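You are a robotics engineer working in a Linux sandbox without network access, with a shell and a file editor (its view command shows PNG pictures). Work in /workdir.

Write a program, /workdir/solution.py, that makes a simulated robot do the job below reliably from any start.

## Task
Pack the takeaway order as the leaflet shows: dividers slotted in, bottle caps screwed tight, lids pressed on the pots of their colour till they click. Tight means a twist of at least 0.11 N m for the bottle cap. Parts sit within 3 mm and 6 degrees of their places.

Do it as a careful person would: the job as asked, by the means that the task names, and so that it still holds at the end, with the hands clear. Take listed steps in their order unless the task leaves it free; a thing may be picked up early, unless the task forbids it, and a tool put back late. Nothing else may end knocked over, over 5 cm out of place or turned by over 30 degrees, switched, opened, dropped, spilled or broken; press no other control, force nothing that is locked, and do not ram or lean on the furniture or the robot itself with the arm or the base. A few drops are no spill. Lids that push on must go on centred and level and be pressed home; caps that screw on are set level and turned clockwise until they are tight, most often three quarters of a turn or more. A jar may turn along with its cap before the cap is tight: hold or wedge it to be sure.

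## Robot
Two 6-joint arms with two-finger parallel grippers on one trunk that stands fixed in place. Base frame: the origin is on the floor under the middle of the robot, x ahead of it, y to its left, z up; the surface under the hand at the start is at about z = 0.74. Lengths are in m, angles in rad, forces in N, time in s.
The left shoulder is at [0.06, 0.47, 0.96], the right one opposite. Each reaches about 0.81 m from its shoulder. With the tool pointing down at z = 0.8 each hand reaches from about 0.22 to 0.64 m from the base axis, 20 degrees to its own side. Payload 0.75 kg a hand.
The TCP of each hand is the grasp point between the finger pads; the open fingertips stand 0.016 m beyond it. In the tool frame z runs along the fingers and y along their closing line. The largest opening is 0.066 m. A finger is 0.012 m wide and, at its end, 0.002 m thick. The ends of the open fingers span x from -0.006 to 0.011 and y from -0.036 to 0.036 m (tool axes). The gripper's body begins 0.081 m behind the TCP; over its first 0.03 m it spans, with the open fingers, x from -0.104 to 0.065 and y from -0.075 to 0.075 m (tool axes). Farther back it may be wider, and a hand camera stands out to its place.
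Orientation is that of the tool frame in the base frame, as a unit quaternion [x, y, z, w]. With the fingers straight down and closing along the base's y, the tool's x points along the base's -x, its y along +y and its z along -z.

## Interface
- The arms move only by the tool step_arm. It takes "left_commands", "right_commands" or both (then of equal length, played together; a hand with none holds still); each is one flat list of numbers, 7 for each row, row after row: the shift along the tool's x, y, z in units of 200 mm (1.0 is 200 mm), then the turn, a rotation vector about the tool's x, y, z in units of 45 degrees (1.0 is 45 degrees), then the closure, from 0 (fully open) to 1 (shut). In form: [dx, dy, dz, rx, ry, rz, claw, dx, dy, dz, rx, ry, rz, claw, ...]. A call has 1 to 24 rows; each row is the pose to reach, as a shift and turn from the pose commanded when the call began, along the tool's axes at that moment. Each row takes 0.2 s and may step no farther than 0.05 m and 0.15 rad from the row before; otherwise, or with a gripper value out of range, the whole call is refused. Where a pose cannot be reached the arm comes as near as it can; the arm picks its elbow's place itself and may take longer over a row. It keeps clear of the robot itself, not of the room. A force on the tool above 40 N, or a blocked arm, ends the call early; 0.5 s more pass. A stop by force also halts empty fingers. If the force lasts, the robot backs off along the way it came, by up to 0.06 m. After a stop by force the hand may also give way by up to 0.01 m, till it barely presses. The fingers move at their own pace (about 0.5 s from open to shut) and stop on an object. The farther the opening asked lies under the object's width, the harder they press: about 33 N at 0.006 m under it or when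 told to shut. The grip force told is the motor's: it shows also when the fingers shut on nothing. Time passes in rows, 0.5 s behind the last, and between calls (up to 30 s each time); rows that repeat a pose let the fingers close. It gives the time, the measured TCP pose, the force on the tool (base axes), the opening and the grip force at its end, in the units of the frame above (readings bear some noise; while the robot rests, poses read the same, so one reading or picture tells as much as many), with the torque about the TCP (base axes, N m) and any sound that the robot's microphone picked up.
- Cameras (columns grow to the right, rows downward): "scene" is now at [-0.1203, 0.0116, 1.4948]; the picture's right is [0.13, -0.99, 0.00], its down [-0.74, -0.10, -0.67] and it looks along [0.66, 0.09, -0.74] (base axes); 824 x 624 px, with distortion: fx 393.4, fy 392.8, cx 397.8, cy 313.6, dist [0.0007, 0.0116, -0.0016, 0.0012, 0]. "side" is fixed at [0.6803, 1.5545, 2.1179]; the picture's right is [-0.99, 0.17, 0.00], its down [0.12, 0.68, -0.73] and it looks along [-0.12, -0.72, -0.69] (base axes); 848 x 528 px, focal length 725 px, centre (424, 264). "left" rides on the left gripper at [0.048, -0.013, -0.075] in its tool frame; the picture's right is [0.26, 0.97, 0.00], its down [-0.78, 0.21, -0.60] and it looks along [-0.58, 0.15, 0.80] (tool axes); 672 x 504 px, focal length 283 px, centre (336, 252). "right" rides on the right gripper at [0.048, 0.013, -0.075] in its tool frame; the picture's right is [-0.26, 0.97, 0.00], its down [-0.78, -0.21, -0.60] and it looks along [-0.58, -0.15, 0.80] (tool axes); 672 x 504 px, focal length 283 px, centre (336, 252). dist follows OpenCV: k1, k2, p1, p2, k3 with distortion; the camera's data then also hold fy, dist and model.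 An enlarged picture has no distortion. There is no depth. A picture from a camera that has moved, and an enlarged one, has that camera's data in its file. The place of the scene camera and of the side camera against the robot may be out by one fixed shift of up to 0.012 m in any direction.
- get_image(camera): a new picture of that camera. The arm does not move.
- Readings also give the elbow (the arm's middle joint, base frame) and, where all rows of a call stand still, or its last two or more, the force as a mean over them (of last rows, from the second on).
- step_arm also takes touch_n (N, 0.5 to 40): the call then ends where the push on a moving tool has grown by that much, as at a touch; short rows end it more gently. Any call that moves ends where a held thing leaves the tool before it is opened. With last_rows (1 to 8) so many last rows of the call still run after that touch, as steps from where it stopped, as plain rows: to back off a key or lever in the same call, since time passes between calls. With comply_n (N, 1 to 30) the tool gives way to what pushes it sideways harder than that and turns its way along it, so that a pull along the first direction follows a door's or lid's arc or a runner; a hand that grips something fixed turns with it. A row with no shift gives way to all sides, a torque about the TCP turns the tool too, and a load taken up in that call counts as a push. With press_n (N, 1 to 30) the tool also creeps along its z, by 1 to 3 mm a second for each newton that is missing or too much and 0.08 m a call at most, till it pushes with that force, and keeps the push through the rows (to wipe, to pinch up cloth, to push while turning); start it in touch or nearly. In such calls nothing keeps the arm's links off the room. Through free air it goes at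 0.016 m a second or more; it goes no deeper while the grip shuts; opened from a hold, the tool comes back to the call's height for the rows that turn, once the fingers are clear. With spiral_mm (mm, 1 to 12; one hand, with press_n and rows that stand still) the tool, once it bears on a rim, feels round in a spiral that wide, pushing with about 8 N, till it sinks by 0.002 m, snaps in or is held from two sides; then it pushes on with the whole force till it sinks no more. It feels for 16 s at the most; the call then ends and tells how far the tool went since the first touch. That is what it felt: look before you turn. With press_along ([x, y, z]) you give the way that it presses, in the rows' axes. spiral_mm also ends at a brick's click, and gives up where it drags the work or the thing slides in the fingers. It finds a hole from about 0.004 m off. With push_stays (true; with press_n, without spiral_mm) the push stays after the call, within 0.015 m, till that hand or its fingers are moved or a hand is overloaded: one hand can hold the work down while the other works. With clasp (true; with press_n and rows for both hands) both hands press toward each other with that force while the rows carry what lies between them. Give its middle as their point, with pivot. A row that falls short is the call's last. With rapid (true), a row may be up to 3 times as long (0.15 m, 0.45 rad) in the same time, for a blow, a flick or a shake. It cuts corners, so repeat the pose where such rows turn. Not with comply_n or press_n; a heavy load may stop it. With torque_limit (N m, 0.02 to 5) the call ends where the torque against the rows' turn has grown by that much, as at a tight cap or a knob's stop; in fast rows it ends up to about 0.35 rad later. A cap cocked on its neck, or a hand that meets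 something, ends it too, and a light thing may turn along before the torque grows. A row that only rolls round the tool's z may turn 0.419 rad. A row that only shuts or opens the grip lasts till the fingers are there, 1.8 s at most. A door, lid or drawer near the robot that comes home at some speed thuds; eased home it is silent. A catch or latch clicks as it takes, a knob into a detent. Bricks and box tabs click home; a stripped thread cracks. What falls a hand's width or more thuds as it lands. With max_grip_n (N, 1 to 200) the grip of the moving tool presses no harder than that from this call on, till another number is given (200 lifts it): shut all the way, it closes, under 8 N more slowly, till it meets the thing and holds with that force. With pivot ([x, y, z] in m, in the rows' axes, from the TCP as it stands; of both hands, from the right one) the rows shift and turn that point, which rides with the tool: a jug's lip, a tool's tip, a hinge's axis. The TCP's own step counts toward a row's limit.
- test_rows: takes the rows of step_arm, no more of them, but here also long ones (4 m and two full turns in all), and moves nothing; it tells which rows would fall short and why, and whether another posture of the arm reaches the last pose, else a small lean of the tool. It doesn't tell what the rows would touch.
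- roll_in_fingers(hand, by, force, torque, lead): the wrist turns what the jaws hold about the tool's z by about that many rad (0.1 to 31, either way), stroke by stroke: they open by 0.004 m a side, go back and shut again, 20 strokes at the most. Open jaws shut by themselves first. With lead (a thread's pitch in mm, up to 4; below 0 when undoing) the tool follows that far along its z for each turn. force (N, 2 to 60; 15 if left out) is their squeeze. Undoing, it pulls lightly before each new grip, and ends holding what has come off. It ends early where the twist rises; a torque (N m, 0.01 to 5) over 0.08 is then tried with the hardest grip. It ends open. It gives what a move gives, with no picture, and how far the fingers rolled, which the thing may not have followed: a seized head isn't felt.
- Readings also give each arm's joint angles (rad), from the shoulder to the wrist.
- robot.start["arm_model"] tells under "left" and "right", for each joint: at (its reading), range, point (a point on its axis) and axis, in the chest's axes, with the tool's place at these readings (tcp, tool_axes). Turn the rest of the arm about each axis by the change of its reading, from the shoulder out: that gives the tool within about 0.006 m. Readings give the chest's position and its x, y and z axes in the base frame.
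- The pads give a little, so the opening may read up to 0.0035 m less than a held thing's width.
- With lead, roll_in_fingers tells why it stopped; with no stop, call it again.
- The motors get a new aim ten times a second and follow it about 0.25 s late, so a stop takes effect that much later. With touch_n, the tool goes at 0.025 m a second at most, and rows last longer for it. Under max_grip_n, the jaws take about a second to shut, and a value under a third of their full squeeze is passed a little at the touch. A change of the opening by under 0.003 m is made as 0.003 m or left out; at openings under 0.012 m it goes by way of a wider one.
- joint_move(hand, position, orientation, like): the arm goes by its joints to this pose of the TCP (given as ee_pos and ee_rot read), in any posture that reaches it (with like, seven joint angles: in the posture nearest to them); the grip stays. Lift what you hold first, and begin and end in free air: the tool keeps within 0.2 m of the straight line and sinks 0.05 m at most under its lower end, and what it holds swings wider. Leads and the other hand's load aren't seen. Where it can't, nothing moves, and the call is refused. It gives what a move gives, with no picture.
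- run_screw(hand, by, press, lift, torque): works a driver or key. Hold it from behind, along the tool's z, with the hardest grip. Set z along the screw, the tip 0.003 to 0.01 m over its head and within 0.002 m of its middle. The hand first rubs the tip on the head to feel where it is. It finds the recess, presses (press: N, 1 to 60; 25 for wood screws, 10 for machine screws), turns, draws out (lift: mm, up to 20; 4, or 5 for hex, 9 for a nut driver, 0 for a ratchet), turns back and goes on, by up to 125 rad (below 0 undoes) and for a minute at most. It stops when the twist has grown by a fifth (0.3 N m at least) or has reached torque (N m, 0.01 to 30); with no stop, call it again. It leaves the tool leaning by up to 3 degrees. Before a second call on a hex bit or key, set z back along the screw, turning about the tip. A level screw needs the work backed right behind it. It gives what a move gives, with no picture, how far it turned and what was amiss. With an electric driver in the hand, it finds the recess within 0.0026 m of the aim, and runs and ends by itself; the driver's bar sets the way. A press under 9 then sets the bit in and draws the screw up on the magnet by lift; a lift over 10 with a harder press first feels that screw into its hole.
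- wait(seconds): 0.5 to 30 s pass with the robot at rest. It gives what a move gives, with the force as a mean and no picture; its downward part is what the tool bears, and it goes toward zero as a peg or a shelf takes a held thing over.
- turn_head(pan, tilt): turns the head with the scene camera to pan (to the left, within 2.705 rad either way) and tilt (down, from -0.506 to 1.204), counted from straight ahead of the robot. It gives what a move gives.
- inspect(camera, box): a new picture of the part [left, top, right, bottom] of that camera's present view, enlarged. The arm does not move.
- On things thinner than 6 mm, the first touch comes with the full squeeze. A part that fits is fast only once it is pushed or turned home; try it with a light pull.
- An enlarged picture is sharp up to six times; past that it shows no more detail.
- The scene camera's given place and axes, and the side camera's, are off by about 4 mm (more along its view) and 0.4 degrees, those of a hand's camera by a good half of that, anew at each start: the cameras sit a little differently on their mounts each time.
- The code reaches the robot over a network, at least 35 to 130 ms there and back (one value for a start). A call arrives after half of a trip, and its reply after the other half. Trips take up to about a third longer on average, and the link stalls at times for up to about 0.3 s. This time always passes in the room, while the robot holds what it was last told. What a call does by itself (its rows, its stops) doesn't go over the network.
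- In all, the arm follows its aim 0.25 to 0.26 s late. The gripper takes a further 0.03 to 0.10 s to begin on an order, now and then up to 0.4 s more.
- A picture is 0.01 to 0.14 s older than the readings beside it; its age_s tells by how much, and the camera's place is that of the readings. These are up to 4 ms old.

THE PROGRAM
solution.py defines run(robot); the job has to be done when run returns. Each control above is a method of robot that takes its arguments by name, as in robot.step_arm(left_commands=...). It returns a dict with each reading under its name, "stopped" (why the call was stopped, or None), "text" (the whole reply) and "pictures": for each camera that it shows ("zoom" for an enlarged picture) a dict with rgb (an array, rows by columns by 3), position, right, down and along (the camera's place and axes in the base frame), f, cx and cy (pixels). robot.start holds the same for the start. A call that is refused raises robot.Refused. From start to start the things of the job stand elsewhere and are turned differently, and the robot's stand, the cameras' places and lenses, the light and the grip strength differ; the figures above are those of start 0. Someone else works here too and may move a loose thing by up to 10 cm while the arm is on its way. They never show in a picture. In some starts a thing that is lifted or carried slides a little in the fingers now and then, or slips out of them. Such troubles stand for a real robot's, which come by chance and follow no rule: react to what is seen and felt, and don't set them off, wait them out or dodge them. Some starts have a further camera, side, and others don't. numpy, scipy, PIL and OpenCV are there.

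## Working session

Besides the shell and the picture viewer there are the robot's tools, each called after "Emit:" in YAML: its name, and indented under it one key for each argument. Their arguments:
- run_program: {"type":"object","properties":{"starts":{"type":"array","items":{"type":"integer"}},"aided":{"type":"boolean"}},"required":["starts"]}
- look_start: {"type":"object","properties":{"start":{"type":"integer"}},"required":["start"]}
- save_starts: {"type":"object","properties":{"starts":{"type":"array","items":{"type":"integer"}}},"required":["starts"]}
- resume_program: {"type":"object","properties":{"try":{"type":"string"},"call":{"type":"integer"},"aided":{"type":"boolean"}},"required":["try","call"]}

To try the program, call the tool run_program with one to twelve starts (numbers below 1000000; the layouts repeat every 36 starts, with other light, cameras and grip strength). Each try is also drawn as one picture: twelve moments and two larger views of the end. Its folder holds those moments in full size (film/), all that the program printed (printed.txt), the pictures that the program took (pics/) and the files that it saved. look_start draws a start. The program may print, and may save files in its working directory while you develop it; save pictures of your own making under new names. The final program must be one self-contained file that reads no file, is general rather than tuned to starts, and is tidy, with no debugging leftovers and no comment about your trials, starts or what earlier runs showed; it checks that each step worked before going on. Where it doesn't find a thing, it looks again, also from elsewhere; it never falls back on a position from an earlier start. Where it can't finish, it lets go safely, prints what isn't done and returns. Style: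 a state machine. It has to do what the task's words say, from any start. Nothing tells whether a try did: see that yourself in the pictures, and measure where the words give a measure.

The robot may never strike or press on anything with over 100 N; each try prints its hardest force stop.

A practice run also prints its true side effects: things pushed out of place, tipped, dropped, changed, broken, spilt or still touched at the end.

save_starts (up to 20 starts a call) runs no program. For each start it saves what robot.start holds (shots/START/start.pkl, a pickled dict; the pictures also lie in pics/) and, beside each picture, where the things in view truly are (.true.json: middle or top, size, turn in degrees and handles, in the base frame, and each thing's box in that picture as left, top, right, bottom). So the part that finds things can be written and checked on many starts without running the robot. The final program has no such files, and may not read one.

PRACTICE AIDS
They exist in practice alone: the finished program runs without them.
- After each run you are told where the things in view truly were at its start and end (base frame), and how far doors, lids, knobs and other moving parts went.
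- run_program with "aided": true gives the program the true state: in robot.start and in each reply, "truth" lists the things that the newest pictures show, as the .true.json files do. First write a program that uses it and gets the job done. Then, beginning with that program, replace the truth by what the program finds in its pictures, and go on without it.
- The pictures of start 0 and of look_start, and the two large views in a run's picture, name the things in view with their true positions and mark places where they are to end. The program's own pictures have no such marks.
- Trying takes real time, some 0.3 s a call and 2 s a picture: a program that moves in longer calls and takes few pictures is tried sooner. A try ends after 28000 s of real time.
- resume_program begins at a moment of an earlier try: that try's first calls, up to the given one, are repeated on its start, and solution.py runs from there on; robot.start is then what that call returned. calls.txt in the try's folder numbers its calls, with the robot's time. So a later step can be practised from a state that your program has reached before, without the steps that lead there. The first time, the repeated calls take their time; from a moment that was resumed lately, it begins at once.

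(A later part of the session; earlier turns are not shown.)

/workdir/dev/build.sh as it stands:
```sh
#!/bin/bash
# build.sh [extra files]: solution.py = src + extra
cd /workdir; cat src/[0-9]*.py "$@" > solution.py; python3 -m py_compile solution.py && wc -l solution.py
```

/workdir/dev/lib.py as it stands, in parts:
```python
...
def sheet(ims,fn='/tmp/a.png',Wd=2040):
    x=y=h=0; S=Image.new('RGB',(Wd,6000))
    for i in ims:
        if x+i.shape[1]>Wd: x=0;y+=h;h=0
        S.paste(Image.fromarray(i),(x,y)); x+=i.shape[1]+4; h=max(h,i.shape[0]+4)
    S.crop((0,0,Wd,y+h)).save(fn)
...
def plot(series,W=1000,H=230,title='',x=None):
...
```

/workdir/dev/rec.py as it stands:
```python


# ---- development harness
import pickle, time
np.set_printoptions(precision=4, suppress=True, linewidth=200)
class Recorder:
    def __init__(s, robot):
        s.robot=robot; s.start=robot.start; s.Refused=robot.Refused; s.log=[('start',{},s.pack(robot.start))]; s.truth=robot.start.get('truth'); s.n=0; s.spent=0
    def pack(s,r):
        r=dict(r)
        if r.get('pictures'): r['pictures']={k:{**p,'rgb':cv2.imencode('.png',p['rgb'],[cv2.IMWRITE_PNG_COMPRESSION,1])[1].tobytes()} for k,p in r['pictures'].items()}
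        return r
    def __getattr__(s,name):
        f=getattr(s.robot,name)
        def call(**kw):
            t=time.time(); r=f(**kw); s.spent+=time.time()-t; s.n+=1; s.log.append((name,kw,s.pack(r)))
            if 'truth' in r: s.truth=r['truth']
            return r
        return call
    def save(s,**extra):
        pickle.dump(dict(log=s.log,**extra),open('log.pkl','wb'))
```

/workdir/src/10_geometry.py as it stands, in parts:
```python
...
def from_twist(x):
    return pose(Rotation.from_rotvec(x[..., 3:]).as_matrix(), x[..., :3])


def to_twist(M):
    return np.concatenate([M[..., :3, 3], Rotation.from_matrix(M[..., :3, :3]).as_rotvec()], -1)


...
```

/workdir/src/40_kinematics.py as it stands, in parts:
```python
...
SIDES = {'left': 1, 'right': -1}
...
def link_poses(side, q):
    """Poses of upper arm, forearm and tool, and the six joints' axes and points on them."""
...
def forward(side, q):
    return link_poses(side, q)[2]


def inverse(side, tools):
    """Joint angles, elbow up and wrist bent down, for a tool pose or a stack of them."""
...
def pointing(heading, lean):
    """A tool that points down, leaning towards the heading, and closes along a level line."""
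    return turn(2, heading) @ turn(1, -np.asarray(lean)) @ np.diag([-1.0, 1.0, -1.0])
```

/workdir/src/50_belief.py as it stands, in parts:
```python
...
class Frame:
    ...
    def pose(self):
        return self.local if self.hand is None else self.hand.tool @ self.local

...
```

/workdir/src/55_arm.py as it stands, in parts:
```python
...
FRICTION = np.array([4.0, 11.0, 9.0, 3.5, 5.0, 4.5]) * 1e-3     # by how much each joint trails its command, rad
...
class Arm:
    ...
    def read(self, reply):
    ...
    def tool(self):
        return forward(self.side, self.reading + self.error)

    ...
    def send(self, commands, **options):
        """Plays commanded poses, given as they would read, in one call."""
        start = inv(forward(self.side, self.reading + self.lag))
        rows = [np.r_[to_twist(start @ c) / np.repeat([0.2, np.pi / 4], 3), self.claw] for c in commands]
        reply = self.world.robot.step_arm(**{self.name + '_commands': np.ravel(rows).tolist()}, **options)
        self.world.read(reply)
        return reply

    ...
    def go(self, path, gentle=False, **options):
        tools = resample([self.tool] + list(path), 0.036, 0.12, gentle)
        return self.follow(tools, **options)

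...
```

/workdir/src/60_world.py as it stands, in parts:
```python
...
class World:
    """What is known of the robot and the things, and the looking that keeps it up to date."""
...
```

Emit:
run_program:
  starts: [0,1,2,3]
  aided: true

```text
start 0: the program ran to its end; ended at 47 s after 42 calls; force stops 0; side effects: none; picture: runs/006_start0/film.png
truly, at the start (base frame, m): takeaway carrier middle [0.432, 0.064, 0.757], turned -88.0 degrees; long divider middle [0.316, -0.237, 0.766], turned -90.0 degrees; short divider middle [0.236, -0.236, 0.766], turned -90.0 degrees; short divider middle [0.276, -0.236, 0.766], turned -90.0 degrees; ayran bottle middle [0.584, 0.324, 0.8], turned 28.0 degrees; ayran bottle middle [0.587, 0.215, 0.8], turned -137.0 degrees; ayran bottle middle [0.365, 0.361, 0.8], turned 178.0 degrees; relish pot middle [0.541, -0.413, 0.766], turned 166.0 degrees; mustard pot middle [0.306, 0.13, 0.766], turned 0.0 degrees; herb dip pot middle [0.61, 0.105, 0.766], turned 36.0 degrees; wrapped toast middle [0.494, 0.432, 0.78], turned 145.0 degrees; wrapped toast middle [0.347, 0.581, 0.78], turned -175.0 degrees; bottle cap middle [0.255, 0.269, 0.747], turned 109.0 degrees; bottle cap middle [0.482, 0.267, 0.747], turned -45.0 degrees; bottle cap middle [0.473, 0.523, 0.747], turned -158.0 degrees; red pot lid middle [0.607, -0.056, 0.745], turned 24.0 degrees
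truly, at the end (base frame, m): takeaway carrier middle [0.432, 0.064, 0.757], turned -88.0 degrees; long divider middle [0.316, -0.237, 0.766], turned -90.0 degrees; short divider middle [0.236, -0.236, 0.766], turned -90.0 degrees; short divider middle [0.276, -0.236, 0.766], turned -90.0 degrees; ayran bottle middle [0.584, 0.324, 0.8], turned 28.0 degrees; ayran bottle middle [0.587, 0.215, 0.8], turned -137.0 degrees; ayran bottle middle [0.365, 0.361, 0.8], turned 178.0 degrees; relish pot middle [0.541, -0.413, 0.766], turned 166.0 degrees; mustard pot middle [0.306, 0.13, 0.766], turned 0.0 degrees; herb dip pot middle [0.61, 0.105, 0.766], turned 36.0 degrees; wrapped toast middle [0.494, 0.432, 0.78], turned 145.0 degrees; wrapped toast middle [0.347, 0.581, 0.78], turned -175.0 degrees; bottle cap middle [0.255, 0.269, 0.747], turned 109.0 degrees; bottle cap middle [0.482, 0.267, 0.747], turned -45.0 degrees; bottle cap middle [0.473, 0.523, 0.747], turned -158.0 degrees; red pot lid middle [0.607, -0.056, 0.745], turned 24.0 degrees
True [-0.6003 -0.5942  2.0626  0.5274  1.7484 -1.6729]
[  1.8245  -0.3355  -1.9627 -15.0148  -7.5532   3.9921]
True [-0.6955 -0.5353  2.076   0.6307  1.828  -1.8613]
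[  4.8802  -2.7564  -0.7449  -1.4371 -22.1657   5.1347]
left [(np.float64(9.5), np.float64(28.2)), (np.float64(2.7), np.float64(15.0)), (np.float64(1.4), np.float64(7.9)), (np.float64(1.2), np.float64(5.4))]
left [(np.float64(2.4), np.float64(8.9)), (np.float64(2.4), np.float64(2.4)), (np.float64(2.4), np.float64(4.9)), (np.float64(2.0), np.float64(4.0))]
left [(np.float64(2.3), np.float64(11.3)), (np.float64(2.6), np.float64(3.3)), (np.float64(2.1), np.float64(2.1)), (np.float64(0.9), np.float64(7.3))]
right [(np.float64(6.6), np.float64(16.3)), (np.float64(4.3), np.float64(5.1)), (np.float64(2.1), np.float64(5.2)), (np.float64(1.2), np.float64(5.5))]
right [(np.float64(4.4), np.float64(7.6)), (np.float64(3.0), np.float64(4.0)), (np.float64(2.9), np.float64(6.7)), (np.float64(2.5), np.float64(6.8))]
right [(np.float64(1.0), np.float64(15.8)), (np.float64(3.3), np.float64(3.2)), (np.float64(1.6), np.float64(5.9)), (np.float64(1.1), np.float64(5.1))]
time 1025.485056400299 69.30712556838989 68.5894877910614 42

start 1: the program ran to its end; ended at 43 s after 42 calls; force stops 0; side effects: none; picture: runs/006_start1/film.png
truly, at the start (base frame, m): takeaway carrier middle [0.436, 0.111, 0.757], turned 68.0 degrees; long divider middle [0.457, -0.25, 0.766], turned -81.0 degrees; short divider middle [0.377, -0.262, 0.766], turned -81.0 degrees; short divider middle [0.417, -0.256, 0.766], turned -81.0 degrees; ayran bottle middle [0.646, 0.246, 0.8], turned 55.0 degrees; ayran bottle middle [0.685, 0.366, 0.8], turned -28.0 degrees; ayran bottle middle [0.571, 0.547, 0.8], turned -49.0 degrees; relish pot middle [0.648, -0.111, 0.766], turned 118.0 degrees; mustard pot middle [0.674, -0.354, 0.766], turned 179.0 degrees; herb dip pot middle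 [0.533, -0.097, 0.766], turned 132.0 degrees; wrapped toast middle [0.542, 0.39, 0.78], turned -94.0 degrees; wrapped toast middle [0.386, 0.367, 0.78], turned -8.0 degrees; bottle cap middle [0.475, 0.443, 0.747], turned 112.0 degrees; bottle cap middle [0.308, 0.442, 0.747], turned 19.0 degrees; bottle cap middle [0.372, 0.5, 0.747], turned -167.0 degrees; red pot lid middle [0.548, -0.265, 0.745], turned -163.0 degrees
truly, at the end (base frame, m): takeaway carrier middle [0.436, 0.111, 0.757], turned 68.0 degrees; long divider middle [0.457, -0.25, 0.766], turned -81.0 degrees; short divider middle [0.377, -0.262, 0.766], turned -81.0 degrees; short divider middle [0.417, -0.256, 0.766], turned -81.0 degrees; ayran bottle middle [0.646, 0.246, 0.8], turned 55.0 degrees; ayran bottle middle [0.685, 0.366, 0.8], turned -28.0 degrees; ayran bottle middle [0.571, 0.547, 0.8], turned -49.0 degrees; relish pot middle [0.648, -0.111, 0.766], turned 118.0 degrees; mustard pot middle [0.674, -0.354, 0.766], turned 179.0 degrees; herb dip pot middle [0.533, -0.097, 0.766], turned 132.0 degrees; wrapped toast middle [0.542, 0.39, 0.78], turned -94.0 degrees; wrapped toast middle [0.386, 0.367, 0.78], turned -8.0 degrees; bottle cap middle [0.475, 0.443, 0.747], turned 112.0 degrees; bottle cap middle [0.308, 0.442, 0.747], turned 19.0 degrees; bottle cap middle [0.372, 0.5, 0.747], turned -167.0 degrees; red pot lid middle [0.548, -0.265, 0.745], turned -163.0 degrees
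True [-0.6003 -0.5942  2.0626  0.5274  1.7484 -1.6729]
[  2.5621  -1.6236   0.9252  -8.6207 -11.6835   0.6819]
True [-0.6955 -0.5353  2.076   0.6307  1.828  -1.8613]
[  1.7092   0.5495   0.0662  -4.2874 -15.8947   8.2852]
left [(np.float64(5.4), np.float64(17.2)), (np.float64(4.1), np.float64(7.3)), (np.float64(3.5), np.float64(10.4)), (np.float64(1.3), np.float64(7.3))]
left [(np.float64(2.7), np.float64(14.5)), (np.float64(2.0), np.float64(2.5)), (np.float64(1.0), np.float64(2.1)), (np.float64(1.4), np.float64(3.5))]
left [(np.float64(2.5), np.float64(14.5)), (np.float64(1.5), np.float64(3.7)), (np.float64(0.9), np.float64(6.9)), (np.float64(2.4), np.float64(7.7))]
right [(np.float64(4.6), np.float64(15.9)), (np.float64(2.4), np.float64(6.2)), (np.float64(1.0), np.float64(6.6)), (np.float64(1.9), np.float64(8.0))]
right [(np.float64(4.2), np.float64(6.0)), (np.float64(2.0), np.float64(5.7)), (np.float64(2.5), np.float64(5.2)), (np.float64(1.1), np.float64(5.1))]
right [(np.float64(1.5), np.float64(17.2)), (np.float64(3.4), np.float64(5.6)), (np.float64(1.3), np.float64(8.1)), (np.float64(1.2), np.float64(5.7))]
time 1027.300579071045 63.52769374847412 62.831183195114136 42

start 2: the program ran to its end; ended at 43 s after 42 calls; force stops 0; side effects: none; picture: runs/006_start2/film.png
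truly, at the start (base frame, m): takeaway carrier middle [0.395, 0.096, 0.757], turned 152.0 degrees; long divider middle [0.316, -0.21, 0.766], turned -89.0 degrees; short divider middle [0.236, -0.211, 0.766], turned -89.0 degrees; short divider middle [0.276, -0.211, 0.766], turned -89.0 degrees; ayran bottle middle [0.391, 0.339, 0.8], turned -87.0 degrees; ayran bottle middle [0.538, 0.324, 0.8], turned 34.0 degrees; ayran bottle middle [0.284, 0.336, 0.8], turned 139.0 degrees; relish pot middle [0.591, -0.3, 0.766], turned 13.0 degrees; mustard pot middle [0.623, -0.175, 0.766], turned -179.0 degrees; herb dip pot middle [0.511, -0.205, 0.766], turned -105.0 degrees; wrapped toast middle [0.414, 0.526, 0.78], turned 67.0 degrees; wrapped toast middle [0.324, 0.26, 0.78], turned -174.0 degrees; bottle cap middle [0.643, 0.416, 0.747], turned -56.0 degrees; bottle cap middle [0.456, 0.419, 0.747], turned 87.0 degrees; bottle cap middle [0.268, 0.433, 0.747], turned -77.0 degrees; red pot lid middle [0.419, -0.219, 0.745], turned -89.0 degrees
truly, at the end (base frame, m): takeaway carrier middle [0.395, 0.096, 0.757], turned 152.0 degrees; long divider middle [0.316, -0.21, 0.766], turned -89.0 degrees; short divider middle [0.236, -0.211, 0.766], turned -89.0 degrees; short divider middle [0.276, -0.211, 0.766], turned -89.0 degrees; ayran bottle middle [0.391, 0.339, 0.8], turned -87.0 degrees; ayran bottle middle [0.538, 0.324, 0.8], turned 34.0 degrees; ayran bottle middle [0.284, 0.336, 0.8], turned 139.0 degrees; relish pot middle [0.591, -0.3, 0.766], turned 13.0 degrees; mustard pot middle [0.623, -0.175, 0.766], turned -179.0 degrees; herb dip pot middle [0.511, -0.205, 0.766], turned -105.0 degrees; wrapped toast middle [0.414, 0.526, 0.78], turned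 67.0 degrees; wrapped toast middle [0.324, 0.26, 0.78], turned -174.0 degrees; bottle cap middle [0.643, 0.416, 0.747], turned -56.0 degrees; bottle cap middle [0.456, 0.419, 0.747], turned 87.0 degrees; bottle cap middle [0.268, 0.433, 0.747], turned -77.0 degrees; red pot lid middle [0.419, -0.219, 0.745], turned -89.0 degrees
True [-0.6003 -0.5942  2.0626  0.5274  1.7484 -1.6729]
[  1.7693   0.0096   2.1895   8.2794 -16.287   -8.8931]
True [-0.6955 -0.5353  2.076   0.6307  1.828  -1.8613]
[  4.1987  -2.0728   2.1855   0.1831 -18.4514   5.1629]
left [(np.float64(7.1), np.float64(17.5)), (np.float64(2.2), np.float64(8.0)), (np.float64(2.2), np.float64(2.5)), (np.float64(1.9), np.float64(6.4))]
left [(np.float64(4.4), np.float64(13.4)), (np.float64(3.0), np.float64(4.9)), (np.float64(2.4), np.float64(4.4)), (np.float64(1.9), np.float64(0.5))]
left [(np.float64(3.4), np.float64(12.6)), (np.float64(1.8), np.float64(4.1)), (np.float64(0.5), np.float64(4.3)), (np.float64(1.3), np.float64(4.0))]
right [(np.float64(5.5), np.float64(21.9)), (np.float64(2.4), np.float64(7.3)), (np.float64(2.9), np.float64(10.8)), (np.float64(2.6), np.float64(5.4))]
right [(np.float64(3.4), np.float64(15.2)), (np.float64(2.6), np.float64(3.2)), (np.float64(2.3), np.float64(13.3)), (np.float64(1.4), np.float64(6.5))]
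right [(np.float64(3.5), np.float64(16.0)), (np.float64(2.2), np.float64(2.5)), (np.float64(2.3), np.float64(5.0)), (np.float64(1.6), np.float64(5.7))]
time 1028.4831566810608 65.06195306777954 64.38967394828796 42

start 3: the program ran to its end; ended at 46 s after 42 calls; force stops 0; side effects: none; picture: runs/006_start3/film.png
truly, at the start (base frame, m): takeaway carrier middle [0.498, 0.028, 0.757], turned -90.0 degrees; long divider middle [0.332, -0.189, 0.766], turned -98.0 degrees; short divider middle [0.253, -0.178, 0.766], turned -98.0 degrees; short divider middle [0.293, -0.183, 0.766], turned -98.0 degrees; ayran bottle middle [0.499, 0.389, 0.8], turned -86.0 degrees; ayran bottle middle [0.42, 0.488, 0.8], turned 65.0 degrees; ayran bottle middle [0.386, 0.347, 0.8], turned -77.0 degrees; relish pot middle [0.478, -0.338, 0.766], turned -89.0 degrees; mustard pot middle [0.529, -0.22, 0.766], turned 69.0 degrees; herb dip pot middle [0.347, -0.438, 0.766], turned -1.0 degrees; wrapped toast middle [0.284, 0.335, 0.78], turned 86.0 degrees; wrapped toast middle [0.646, 0.464, 0.78], turned 51.0 degrees; bottle cap middle [0.376, 0.173, 0.747], turned -108.0 degrees; bottle cap middle [0.357, 0.033, 0.747], turned 96.0 degrees; bottle cap middle [0.244, 0.528, 0.747], turned 62.0 degrees; red pot lid middle [0.425, -0.259, 0.745], turned -79.0 degrees
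truly, at the end (base frame, m): takeaway carrier middle [0.498, 0.028, 0.757], turned -90.0 degrees; long divider middle [0.332, -0.189, 0.766], turned -98.0 degrees; short divider middle [0.253, -0.178, 0.766], turned -98.0 degrees; short divider middle [0.293, -0.183, 0.766], turned -98.0 degrees; ayran bottle middle [0.499, 0.389, 0.8], turned -86.0 degrees; ayran bottle middle [0.42, 0.488, 0.8], turned 65.0 degrees; ayran bottle middle [0.386, 0.347, 0.8], turned -77.0 degrees; relish pot middle [0.478, -0.338, 0.766], turned -89.0 degrees; mustard pot middle [0.529, -0.22, 0.766], turned 69.0 degrees; herb dip pot middle [0.347, -0.438, 0.766], turned -1.0 degrees; wrapped toast middle [0.284, 0.335, 0.78], turned 86.0 degrees; wrapped toast middle [0.646, 0.464, 0.78], turned 51.0 degrees; bottle cap middle [0.376, 0.173, 0.747], turned -108.0 degrees; bottle cap middle [0.357, 0.033, 0.747], turned 96.0 degrees; bottle cap middle [0.244, 0.528, 0.747], turned 62.0 degrees; red pot lid middle [0.425, -0.259, 0.745], turned -79.0 degrees
True [-0.6003 -0.5942  2.0626  0.5274  1.7484 -1.6729]
[  0.4505  -1.7101   3.3534   2.951  -19.6167  -2.3947]
True [-0.6955 -0.5353  2.076   0.6307  1.828  -1.8613]
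[  3.4155   0.3785  -0.9101  -2.6524 -18.2206   9.3191]
left [(np.float64(7.5), np.float64(26.5)), (np.float64(1.6), np.float64(7.5)), (np.float64(1.3), np.float64(9.0)), (np.float64(0.5), np.float64(6.9))]
left [(np.float64(3.1), np.float64(11.9)), (np.float64(1.7), np.float64(6.0)), (np.float64(2.9), np.float64(9.8)), (np.float64(0.7), np.float64(1.7))]
left [(np.float64(1.7), np.float64(16.5)), (np.float64(1.8), np.float64(5.3)), (np.float64(1.1), np.float64(2.3)), (np.float64(1.4), np.float64(3.1))]
right [(np.float64(7.9), np.float64(17.9)), (np.float64(2.6), np.float64(5.3)), (np.float64(0.9), np.float64(7.1)), (np.float64(0.7), np.float64(1.3))]
right [(np.float64(3.3), np.float64(7.6)), (np.float64(3.9), np.float64(6.2)), (np.float64(2.4), np.float64(6.8)), (np.float64(2.2), np.float64(5.1))]
right [(np.float64(3.1), np.float64(14.4)), (np.float64(2.6), np.float64(4.9)), (np.float64(0.5), np.float64(7.9)), (np.float64(1.2), np.float64(6.2))]
time 1025.8603746891022 68.20508456230164 67.51188707351685 42
```

```bash
ls /workdir/runs
```

```text
002_start0
003_start0
004_start0
005_start0
006_start0
006_start1
006_start2
006_start3
```

```bash
cd /workdir; cat >> dev/lib.py <<'E'
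def unpack(r):
    r=dict(r)
    if r.get('pictures'): r['pictures']={k:{**p,'rgb':cv2.imdecode(np.frombuffer(p['rgb'],'u1'),1)} for k,p in r['pictures'].items()}
    return r
def load(run):
    import os
    return pickle.load(open(f'/workdir/runs/{run}/log.pkl','rb'))
def qread(r,name):
    side=SIDES[name]; q=np.delete(r[name+'_joint angles'],2); _,_,tool,axes,points=link_poses(side,q); J=np.cross(axes,tool[:3,3]-points).T
    return q+J.T@np.linalg.solve(J@J.T+0.01*np.eye(3),r[name+'_ee_pos']-tool[:3,3])
E
cat > /tmp/g1.py <<'E'
exec(open('dev/lib.py').read())
np.set_printoptions(precision=1,formatter={'float':lambda v:'%6.1f'%v})
for run in ('006_start0','006_start2'):
  log=load(run)['log']
  for name in ('left',):
    s=SIDES[name]; q=qread(log[0][2],name); C=forward(s,q); c=q
    for fn,kw,r in log[1:]:
        if name+'_commands' not in kw: continue
        rows=np.reshape(kw[name+'_commands'],(-1,7)); C=C@from_twist(rows[-1,:6]*np.repeat([0.2,np.pi/4],3))
        c2=inverse(s,C); q2=qread(r,name)
        print('%2d'%len(rows),'dc',np.clip((c2-c)*1000,-999,999),'dq',np.clip((q2-q)*1000,-999,999),'lag',(c2-q2)*1000); c,q=c2,q2
  print()
E
python3 /tmp/g1.py
```

```text
11 dc [-999.0 -704.5  512.9  531.0  238.8 -999.0] dq [-999.0 -702.2  527.1  535.9  235.1 -999.0] lag [  20.7   -2.3  -14.2   -4.9    3.6   17.6]
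 9 dc [ 999.0  804.3 -375.0 -524.6 -462.2  999.0] dq [ 999.0  791.5 -374.0 -519.9 -467.5  999.0] lag [   3.1   10.4  -15.3   -9.6    8.9   11.4]
 1 dc [  -9.4  -38.5   -7.0  -16.2    0.0    7.3] dq [  -3.3   -8.2  -11.1  -21.1    5.1   18.0] lag [  -3.0  -19.9  -11.2   -4.7    3.9    0.7]
 1 dc [   8.0   -8.3   18.0    6.9   -9.8  -10.7] dq [   1.8   -9.4    2.4   -0.1   -5.5   -4.0] lag [   3.3  -18.8    4.4    2.4   -0.5   -6.0]
 1 dc [  -0.1   28.5    1.7    5.3   10.1   -6.8] dq [   2.3    0.5    1.6    3.6    5.5   -7.0] lag [   0.9    9.3    4.5    4.0    4.1   -5.8]
 8 dc [-280.2 -109.0  148.3 -137.9 -348.1  601.1] dq [-279.7  -87.6  147.6 -125.3 -333.3  585.0] lag [   0.4  -12.2    5.3   -8.5  -10.7   10.3]
 1 dc [  12.7   23.8   -0.4   -5.1   -9.2    5.4] dq [   8.9    4.5    0.9   -4.0  -11.3    9.0] lag [   4.2    7.1    4.0   -9.6   -8.6    6.7]
 1 dc [  -7.9  -22.3  -17.3   -0.9    9.8   -9.0] dq [  -3.3    0.1   -7.3   -1.7    0.8   -2.0] lag [  -0.4  -15.3   -6.1   -8.8    0.4   -0.3]
 1 dc [  -0.8   -2.9   17.9    8.0    1.0   -1.7] dq [  -1.9   -0.0   -1.5    5.6    4.9   -4.0] lag [   0.7  -18.2   13.4   -6.4   -3.5    2.1]
18 dc [ 559.1   72.3  -67.4  229.2  245.9 -999.0] dq [ 557.2   43.6  -39.3  216.5  232.0 -999.0] lag [   2.6   10.5  -14.7    6.2   10.3   -4.4]
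 1 dc [ -13.3  -24.2   -4.0   10.0   11.4   -4.3] dq [  -4.2   -6.5   -7.6    6.4   18.2   -2.0] lag [  -6.5   -7.2  -11.2    9.9    3.6   -6.7]
 1 dc [  -0.9   21.8   18.2    3.7  -10.0   -2.4] dq [   0.1    1.1   13.5    3.1  -14.9   -3.0] lag [  -7.5   13.6   -6.5   10.6    8.5   -6.2]
 1 dc [  -1.2    3.2  -18.1    0.6   10.0    0.0] dq [  -0.1    6.6  -12.2   -0.0   13.1   -2.0] lag [  -8.7   10.1  -12.3   11.2    5.4   -4.1]
10 dc [-999.0 -725.8  282.8  425.9  555.6 -450.0] dq [-999.0 -725.1  285.9  445.9  571.3 -484.0] lag [  28.3    9.5  -15.5   -8.8  -10.3   29.8]

11 dc [-999.0 -718.9  602.8  529.3  181.6 -999.0] dq [-999.0 -723.8  623.0  538.8  179.7 -999.0] lag [  11.8    4.9  -20.2   -9.5    1.9    6.6]
 8 dc [ 999.0  770.9 -371.4 -549.9 -464.0  999.0] dq [ 999.0  759.5 -369.0 -550.4 -471.8  999.0] lag [  -0.7   16.3  -22.6   -9.0    9.7    2.8]
 1 dc [ -18.8    0.8  -18.2   17.0    2.9  -19.7] dq [ -17.0    6.0  -25.2   12.0    9.0  -11.0] lag [  -2.4   11.1  -15.6   -3.9    3.6   -5.8]
 1 dc [   8.0  -22.0   18.3   -7.0  -10.2   -0.1] dq [   3.0   -0.4   -1.1   -4.0   -1.2   -3.0] lag [   2.6  -10.5    3.9   -6.9   -5.4   -2.9]
 1 dc [   3.1   -4.9    8.5    7.0   -5.0    9.0] dq [   3.0   -1.3    9.9    0.5   -7.2   -2.0] lag [   2.7  -14.2    2.5   -0.4   -3.3    8.1]
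 8 dc [-281.4  -90.7  146.1 -137.8 -336.0  596.2] dq [-286.7  -95.0  154.0 -115.3 -338.0  583.0] lag [   8.0   -9.9   -5.4  -22.9   -1.3   21.3]
 1 dc [  22.2   27.2  -26.2  -14.9   12.8   11.7] dq [  22.5    4.4   -8.1  -18.9   -0.5   21.0] lag [   7.6   12.9  -23.4  -18.9   12.0   12.0]
 1 dc [  -8.0   -0.1    0.0    7.1    2.7   -9.0] dq [  -2.2    7.2   -9.0   -0.4    8.6   -4.0] lag [   1.9    5.5  -14.4  -11.4    6.1    7.0]
 1 dc [  -5.4  -22.1   18.3    3.9  -13.1   -4.2] dq [  -4.5   -1.0    2.7    3.5   -5.2   -3.0] lag [   1.0  -15.6    1.1  -11.0   -1.8    5.8]
18 dc [ 556.2   73.0  -67.4  232.0  255.5 -999.0] dq [ 554.6   50.6  -56.5  218.8  248.3 -999.0] lag [   2.7    6.9   -9.7    2.2    5.4   -5.3]
 1 dc [ -12.9  -34.1   29.8   13.4  -11.5   -7.5] dq [ -10.1  -10.1    9.6   15.0   -0.2  -17.0] lag [  -0.2  -17.1   10.4    0.5   -5.9    4.2]
 1 dc [   8.0   -2.0    2.2   -7.0   -1.4    9.6] dq [   6.2   -4.3    4.5   -5.4   -3.2   10.0] lag [   1.6  -14.8    8.1   -1.1   -4.1    3.8]
 1 dc [  -8.0   24.0  -20.2    7.0   11.4   -0.0] dq [  -2.2   -0.3   -2.9    2.9    1.2    0.0] lag [  -4.2    9.5   -9.3    3.0    6.1    3.8]
10 dc [-999.0 -719.7  278.4  433.6  558.7 -472.5] dq [-999.0 -717.7  292.5  447.4  561.2 -481.0] lag [  15.1    7.6  -23.4  -10.9    3.5   12.3]
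```

```bash
cd /workdir; cat > dev/x_step.py <<'E'
def run(robot):
    robot=Recorder(robot); w=World(robot); rng=np.random.default_rng(3)
    for a in w.arms:
        a.go([pose(pointing(-0.7*a.side,0.25),[0.45,0.17*a.side,0.95])],hold=3)
    robot.wait(seconds=3)
    c={a.name:a.reading.copy() for a in w.arms}; c0={k:v.copy() for k,v in c.items()}
    for k in range(36):
        kw={}
        n=[1,1,3][k%3]
        for a in w.arms:
            d=rng.choice([0,0.3,0.6,1,1.5,2,2.5,3,4],6)*FRICTION*np.where(rng.random(6)<0.5-(c[a.name]-c0[a.name])/FRICTION/16,1,-1)
            x=to_twist(inv(forward(a.side,c[a.name]))@forward(a.side,c[a.name]+d)); c[a.name]+=d
            kw[a.name+'_commands']=np.tile(np.r_[x/np.repeat([0.2,np.pi/4],3),0],n).tolist()
        robot.step_arm(**kw)
        if k%3==0:
            for t in (0.5,1,3): robot.wait(seconds=t)
        elif k%3==1:
            for m in (1,5,12): robot.step_arm(left_commands=[0]*7*m,right_commands=[0]*7*m)
        else: robot.wait(seconds=1)
    robot.save(); print(robot.spent,robot.n)
E
dev/build.sh dev/rec.py dev/x_step.py
```

```text
880 solution.py
```

Emit:
run_program:
  starts: [5]

```text
start 5: the program ran to its end; ended at 197 s after 123 calls; force stops 0; side effects: none; picture: runs/007_start5/film.png
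truly, at the start (base frame, m): takeaway carrier middle [0.368, 0.169, 0.757], turned 15.0 degrees; long divider middle [0.314, -0.222, 0.766], turned -97.0 degrees; short divider middle [0.234, -0.213, 0.766], turned -97.0 degrees; short divider middle [0.274, -0.217, 0.766], turned -97.0 degrees; ayran bottle middle [0.528, 0.333, 0.8], turned 36.0 degrees; ayran bottle middle [0.362, 0.598, 0.8], turned -150.0 degrees; ayran bottle middle [0.588, 0.137, 0.8], turned -47.0 degrees; relish pot middle [0.509, -0.21, 0.766], turned 21.0 degrees; mustard pot middle [0.55, -0.028, 0.766], turned -10.0 degrees; herb dip pot middle [0.339, -0.396, 0.766], turned 95.0 degrees; wrapped toast middle [0.306, 0.358, 0.78], turned -81.0 degrees; wrapped toast middle [0.643, 0.392, 0.78], turned -155.0 degrees; bottle cap middle [0.467, 0.467, 0.747], turned -122.0 degrees; bottle cap middle [0.392, 0.467, 0.747], turned 150.0 degrees; bottle cap middle [0.56, 0.544, 0.747], turned -142.0 degrees; red pot lid middle [0.26, -0.038, 0.745], turned 162.0 degrees
truly, at the end (base frame, m): takeaway carrier middle [0.368, 0.169, 0.757], turned 15.0 degrees; long divider middle [0.314, -0.222, 0.766], turned -97.0 degrees; short divider middle [0.234, -0.213, 0.766], turned -97.0 degrees; short divider middle [0.274, -0.217, 0.766], turned -97.0 degrees; ayran bottle middle [0.528, 0.333, 0.8], turned 36.0 degrees; ayran bottle middle [0.362, 0.598, 0.8], turned -150.0 degrees; ayran bottle middle [0.588, 0.137, 0.8], turned -47.0 degrees; relish pot middle [0.509, -0.21, 0.766], turned 21.0 degrees; mustard pot middle [0.55, -0.028, 0.766], turned -10.0 degrees; herb dip pot middle [0.339, -0.396, 0.766], turned 95.0 degrees; wrapped toast middle [0.306, 0.358, 0.78], turned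 -81.0 degrees; wrapped toast middle [0.643, 0.392, 0.78], turned -155.0 degrees; bottle cap middle [0.467, 0.467, 0.747], turned -122.0 degrees; bottle cap middle [0.392, 0.467, 0.747], turned 150.0 degrees; bottle cap middle [0.56, 0.544, 0.747], turned -142.0 degrees; red pot lid middle [0.26, -0.038, 0.745], turned 162.0 degrees
242.51125621795654 123
```

```bash
cd /workdir; cat > /tmp/g2.py <<'E'
exec(open('dev/lib.py').read())
log=load('007_start5')['log']; ims=[]
for name in SIDES:
    s=SIDES[name]; q=qread(log[0][2],name); C=forward(s,q); T=[];Q=[];CC=[];t0=0
    for fn,kw,r in log[1:]:
        if name+'_commands' in kw:
            rows=np.reshape(kw[name+'_commands'],(-1,7)); C=C@from_twist(rows[-1,:6]*np.repeat([0.2,np.pi/4],3))
        T.append(r['clock']); Q.append(qread(r,name)); CC.append(inverse(s,C))
    T=np.array(T)[2:];Q=np.array(Q)[2:]*1000;CC=np.array(CC)[2:]*1000
    if name=='left':
        for j in range(6): ims.append(plot([Q[:,j],CC[:,j]],W=2030,H=300,title=f'{name} {j}'))
        print(np.diff(T)[:20])
sheet(ims)
E
python3 /tmp/g2.py
```

```text
[0.9 1.1 1.5 3.5 0.8 0.7 1.6 2.9 1.2 1.5 0.8 1.  1.6 3.5 0.8 0.7 1.6 2.9 1.2 1.5]
```

View /tmp/a.png

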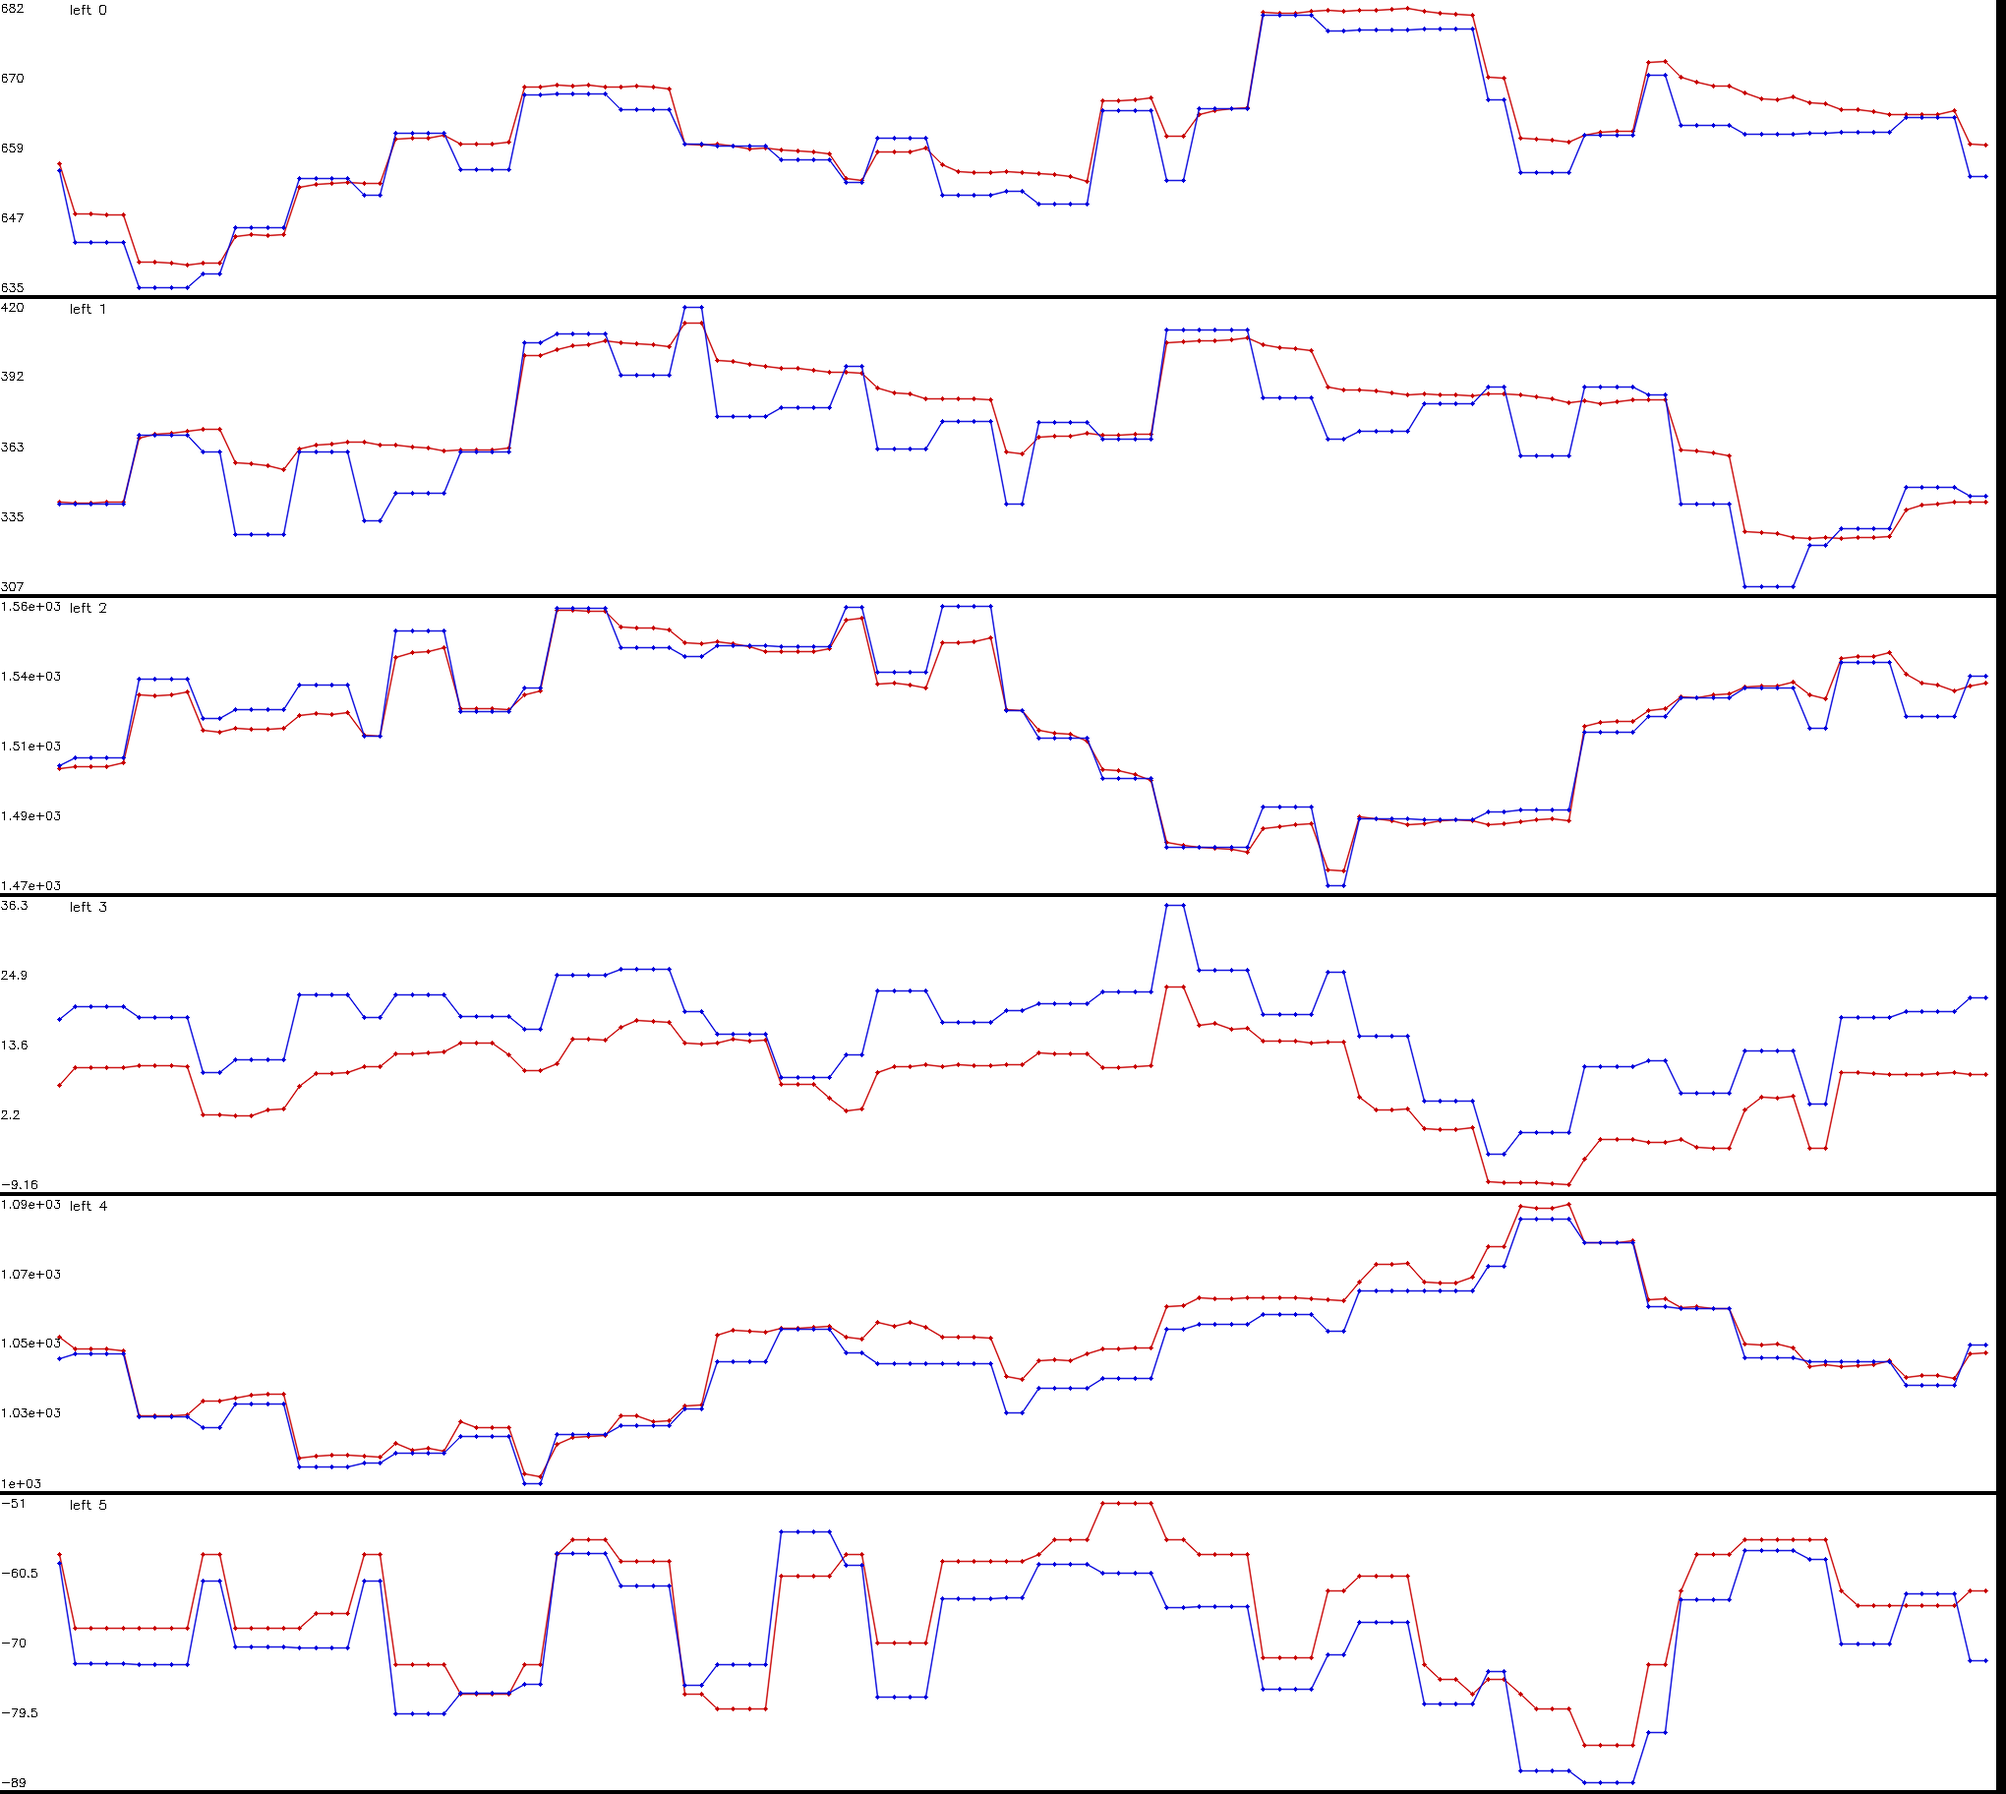

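```bash
cd /workdir; cat > /tmp/g3.py <<'E'
exec(open('dev/lib.py').read())
np.set_printoptions(formatter={'float':lambda v:'%6.2f'%v})
log=load('007_start5')['log']
for name in SIDES:
    s=SIDES[name]; q=qread(log[0][2],name); C=forward(s,q); c=q; R=[]
    for fn,kw,r in log[1:]:
        q2=qread(r,name)
        if name+'_commands' in kw:
            rows=np.reshape(kw[name+'_commands'],(-1,7)); C=C@from_twist(rows[-1,:6]*np.repeat([0.2,np.pi/4],3))
            c2=inverse(s,C)
            if len(rows)<4 and abs(rows).max()>0: R.append(np.r_[c2-c,q2-q,c2-q2]*1000)
            c=c2
        q=q2
    R=np.array(R); dc,dq,lag=R[:,:6],R[:,6:12],R[:,12:]
    for j in range(6):
        m=abs(dq[:,j])>2.9; o=[k for k in range(6) if k!=j]
        for tag,X in (('plain',np.zeros((len(R),0))),('lag',lag[:,o]),('dq',dq[:,o]),('dc',dc),('t',np.arange(len(R))[:,None])):
            A=np.c_[np.sign(dq[:,j]),np.ones(len(R)),X][m]; k=np.linalg.lstsq(A,lag[m,j],rcond=None)[0]
            print(name,j,m.sum(),tag.ljust(5),'%.2f'%np.sqrt(((A@k-lag[m,j])**2).sum()/(m.sum()-A.shape[1])),k)
E
python3 /tmp/g3.py | grep -v ' t  ' 
```

```text
left 0 17 plain 2.11 [  2.11  -1.92]
left 0 17 lag   1.68 [  1.94  -1.42  -0.07  -0.08   0.21  -0.06   0.53]
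left 0 17 dq    1.80 [  1.62  -2.35  -0.04  -0.04  -0.17  -0.10  -0.17]
left 0 17 dc    2.17 [  1.50  -2.98   0.04   0.01  -0.03  -0.12  -0.10  -0.19]
left 1 15 plain 3.04 [ 13.86  -9.25]
left 1 15 lag   1.78 [ 13.95  -7.28  -0.12  -0.37  -0.37  -0.13  -0.16]
left 1 15 dq    3.07 [ 14.35  -8.61  -0.04  -0.10  -0.32   0.08   0.11]
left 1 15 dc    2.46 [ 13.04  -9.07   0.00   0.04  -0.13  -0.31   0.02   0.10]
left 2 26 plain 5.06 [  3.40   0.12]
left 2 26 lag   4.02 [  5.12  -0.05   0.30  -0.06  -0.26  -0.82   0.09]
left 2 26 dq    5.56 [  3.52   0.07   0.11  -0.00   0.09   0.06  -0.04]
left 2 26 dc    5.68 [  4.23   0.37  -0.06  -0.03  -0.03  -0.03  -0.01  -0.12]
left 3 14 plain 2.72 [  3.24   9.27]
left 3 14 lag   2.57 [  2.60   8.48   0.30   0.01  -0.02  -0.02  -0.40]
left 3 14 dq    2.70 [  2.66   9.28   0.35   0.08   0.05   0.06  -0.07]
left 3 14 dc    2.30 [ 13.58   9.66   0.24   0.09  -0.04  -0.98   0.15  -0.01]
left 4 26 plain 3.92 [ -0.81  -3.68]
left 4 26 lag   3.81 [ -0.35  -4.82  -0.15   0.15  -0.03   0.14  -0.06]
left 4 26 dq    3.18 [ -0.58  -4.06  -0.14   0.05   0.16  -0.07   0.03]
left 4 26 dc    3.15 [ -1.82  -3.78  -0.07   0.04   0.12  -0.04   0.13   0.04]
left 5 23 plain 3.90 [  0.50  -4.02]
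left 5 23 lag   2.77 [  0.79   3.98   0.30   0.00  -0.05  -0.63   0.42]
left 5 23 dq    3.02 [ -0.28  -3.48  -0.24   0.02   0.08  -0.54   0.15]
left 5 23 dc    3.33 [ -0.71  -3.83  -0.05   0.01   0.04  -0.24   0.13   0.13]
right 0 14 plain 2.64 [  1.51   2.20]
right 0 14 lag   1.27 [  2.66  -0.24   0.04   0.04  -0.04   0.37   0.73]
right 0 14 dq    2.12 [  2.02   2.70  -0.11   0.02  -0.35   0.18   0.12]
right 0 14 dc    2.67 [ -0.21   2.76   0.22  -0.06   0.06  -0.16   0.05   0.05]
right 1 13 plain 2.28 [ 13.83  -6.33]
right 1 13 lag   2.14 [ 13.65  -1.67   0.03   0.16   0.25   0.60   0.06]
right 1 13 dq    2.13 [ 14.03  -6.05  -0.07   0.02   0.31  -0.10   0.04]
right 1 13 dc    2.83 [ 16.49  -6.26   0.06  -0.08   0.05   0.11   0.08   0.10]
right 2 20 plain 4.65 [  6.85   0.20]
right 2 20 lag   2.68 [  6.22  -5.13   0.36   0.02  -0.14  -0.98   0.00]
right 2 20 dq    3.64 [  7.67  -0.14  -0.01  -0.02  -0.68   0.33   0.26]
right 2 20 dc    4.34 [  1.38  -0.10   0.01  -0.01   0.28  -0.47   0.01  -0.02]
right 3 19 plain 2.43 [  1.69 -10.35]
right 3 19 lag   2.47 [  1.68 -10.14  -0.27  -0.03   0.01  -0.26  -0.18]
right 3 19 dq    2.38 [  1.20 -10.30   0.05  -0.00   0.04   0.02   0.17]
right 3 19 dc    1.23 [ -1.69 -10.51   0.01   0.01  -0.01   0.43   0.08   0.18]
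right 4 23 plain 3.93 [  1.14  -2.03]
right 4 23 lag   3.68 [  1.00  -2.00   0.16   0.04  -0.32   0.10   0.13]
right 4 23 dq    4.19 [  0.52  -1.52  -0.09  -0.00   0.04   0.05  -0.17]
right 4 23 dc    4.28 [ -0.77  -2.30  -0.03  -0.00  -0.03   0.06   0.22   0.07]
right 5 24 plain 3.62 [  1.75   4.69]
right 5 24 lag   3.27 [  2.43   1.77   0.72  -0.07   0.30  -0.16   0.28]
right 5 24 dq    2.79 [  2.26   4.24  -0.09  -0.10   0.16  -0.23   0.01]
right 5 24 dc    3.29 [  0.14   4.59  -0.12  -0.01   0.07  -0.12  -0.07   0.16]
```

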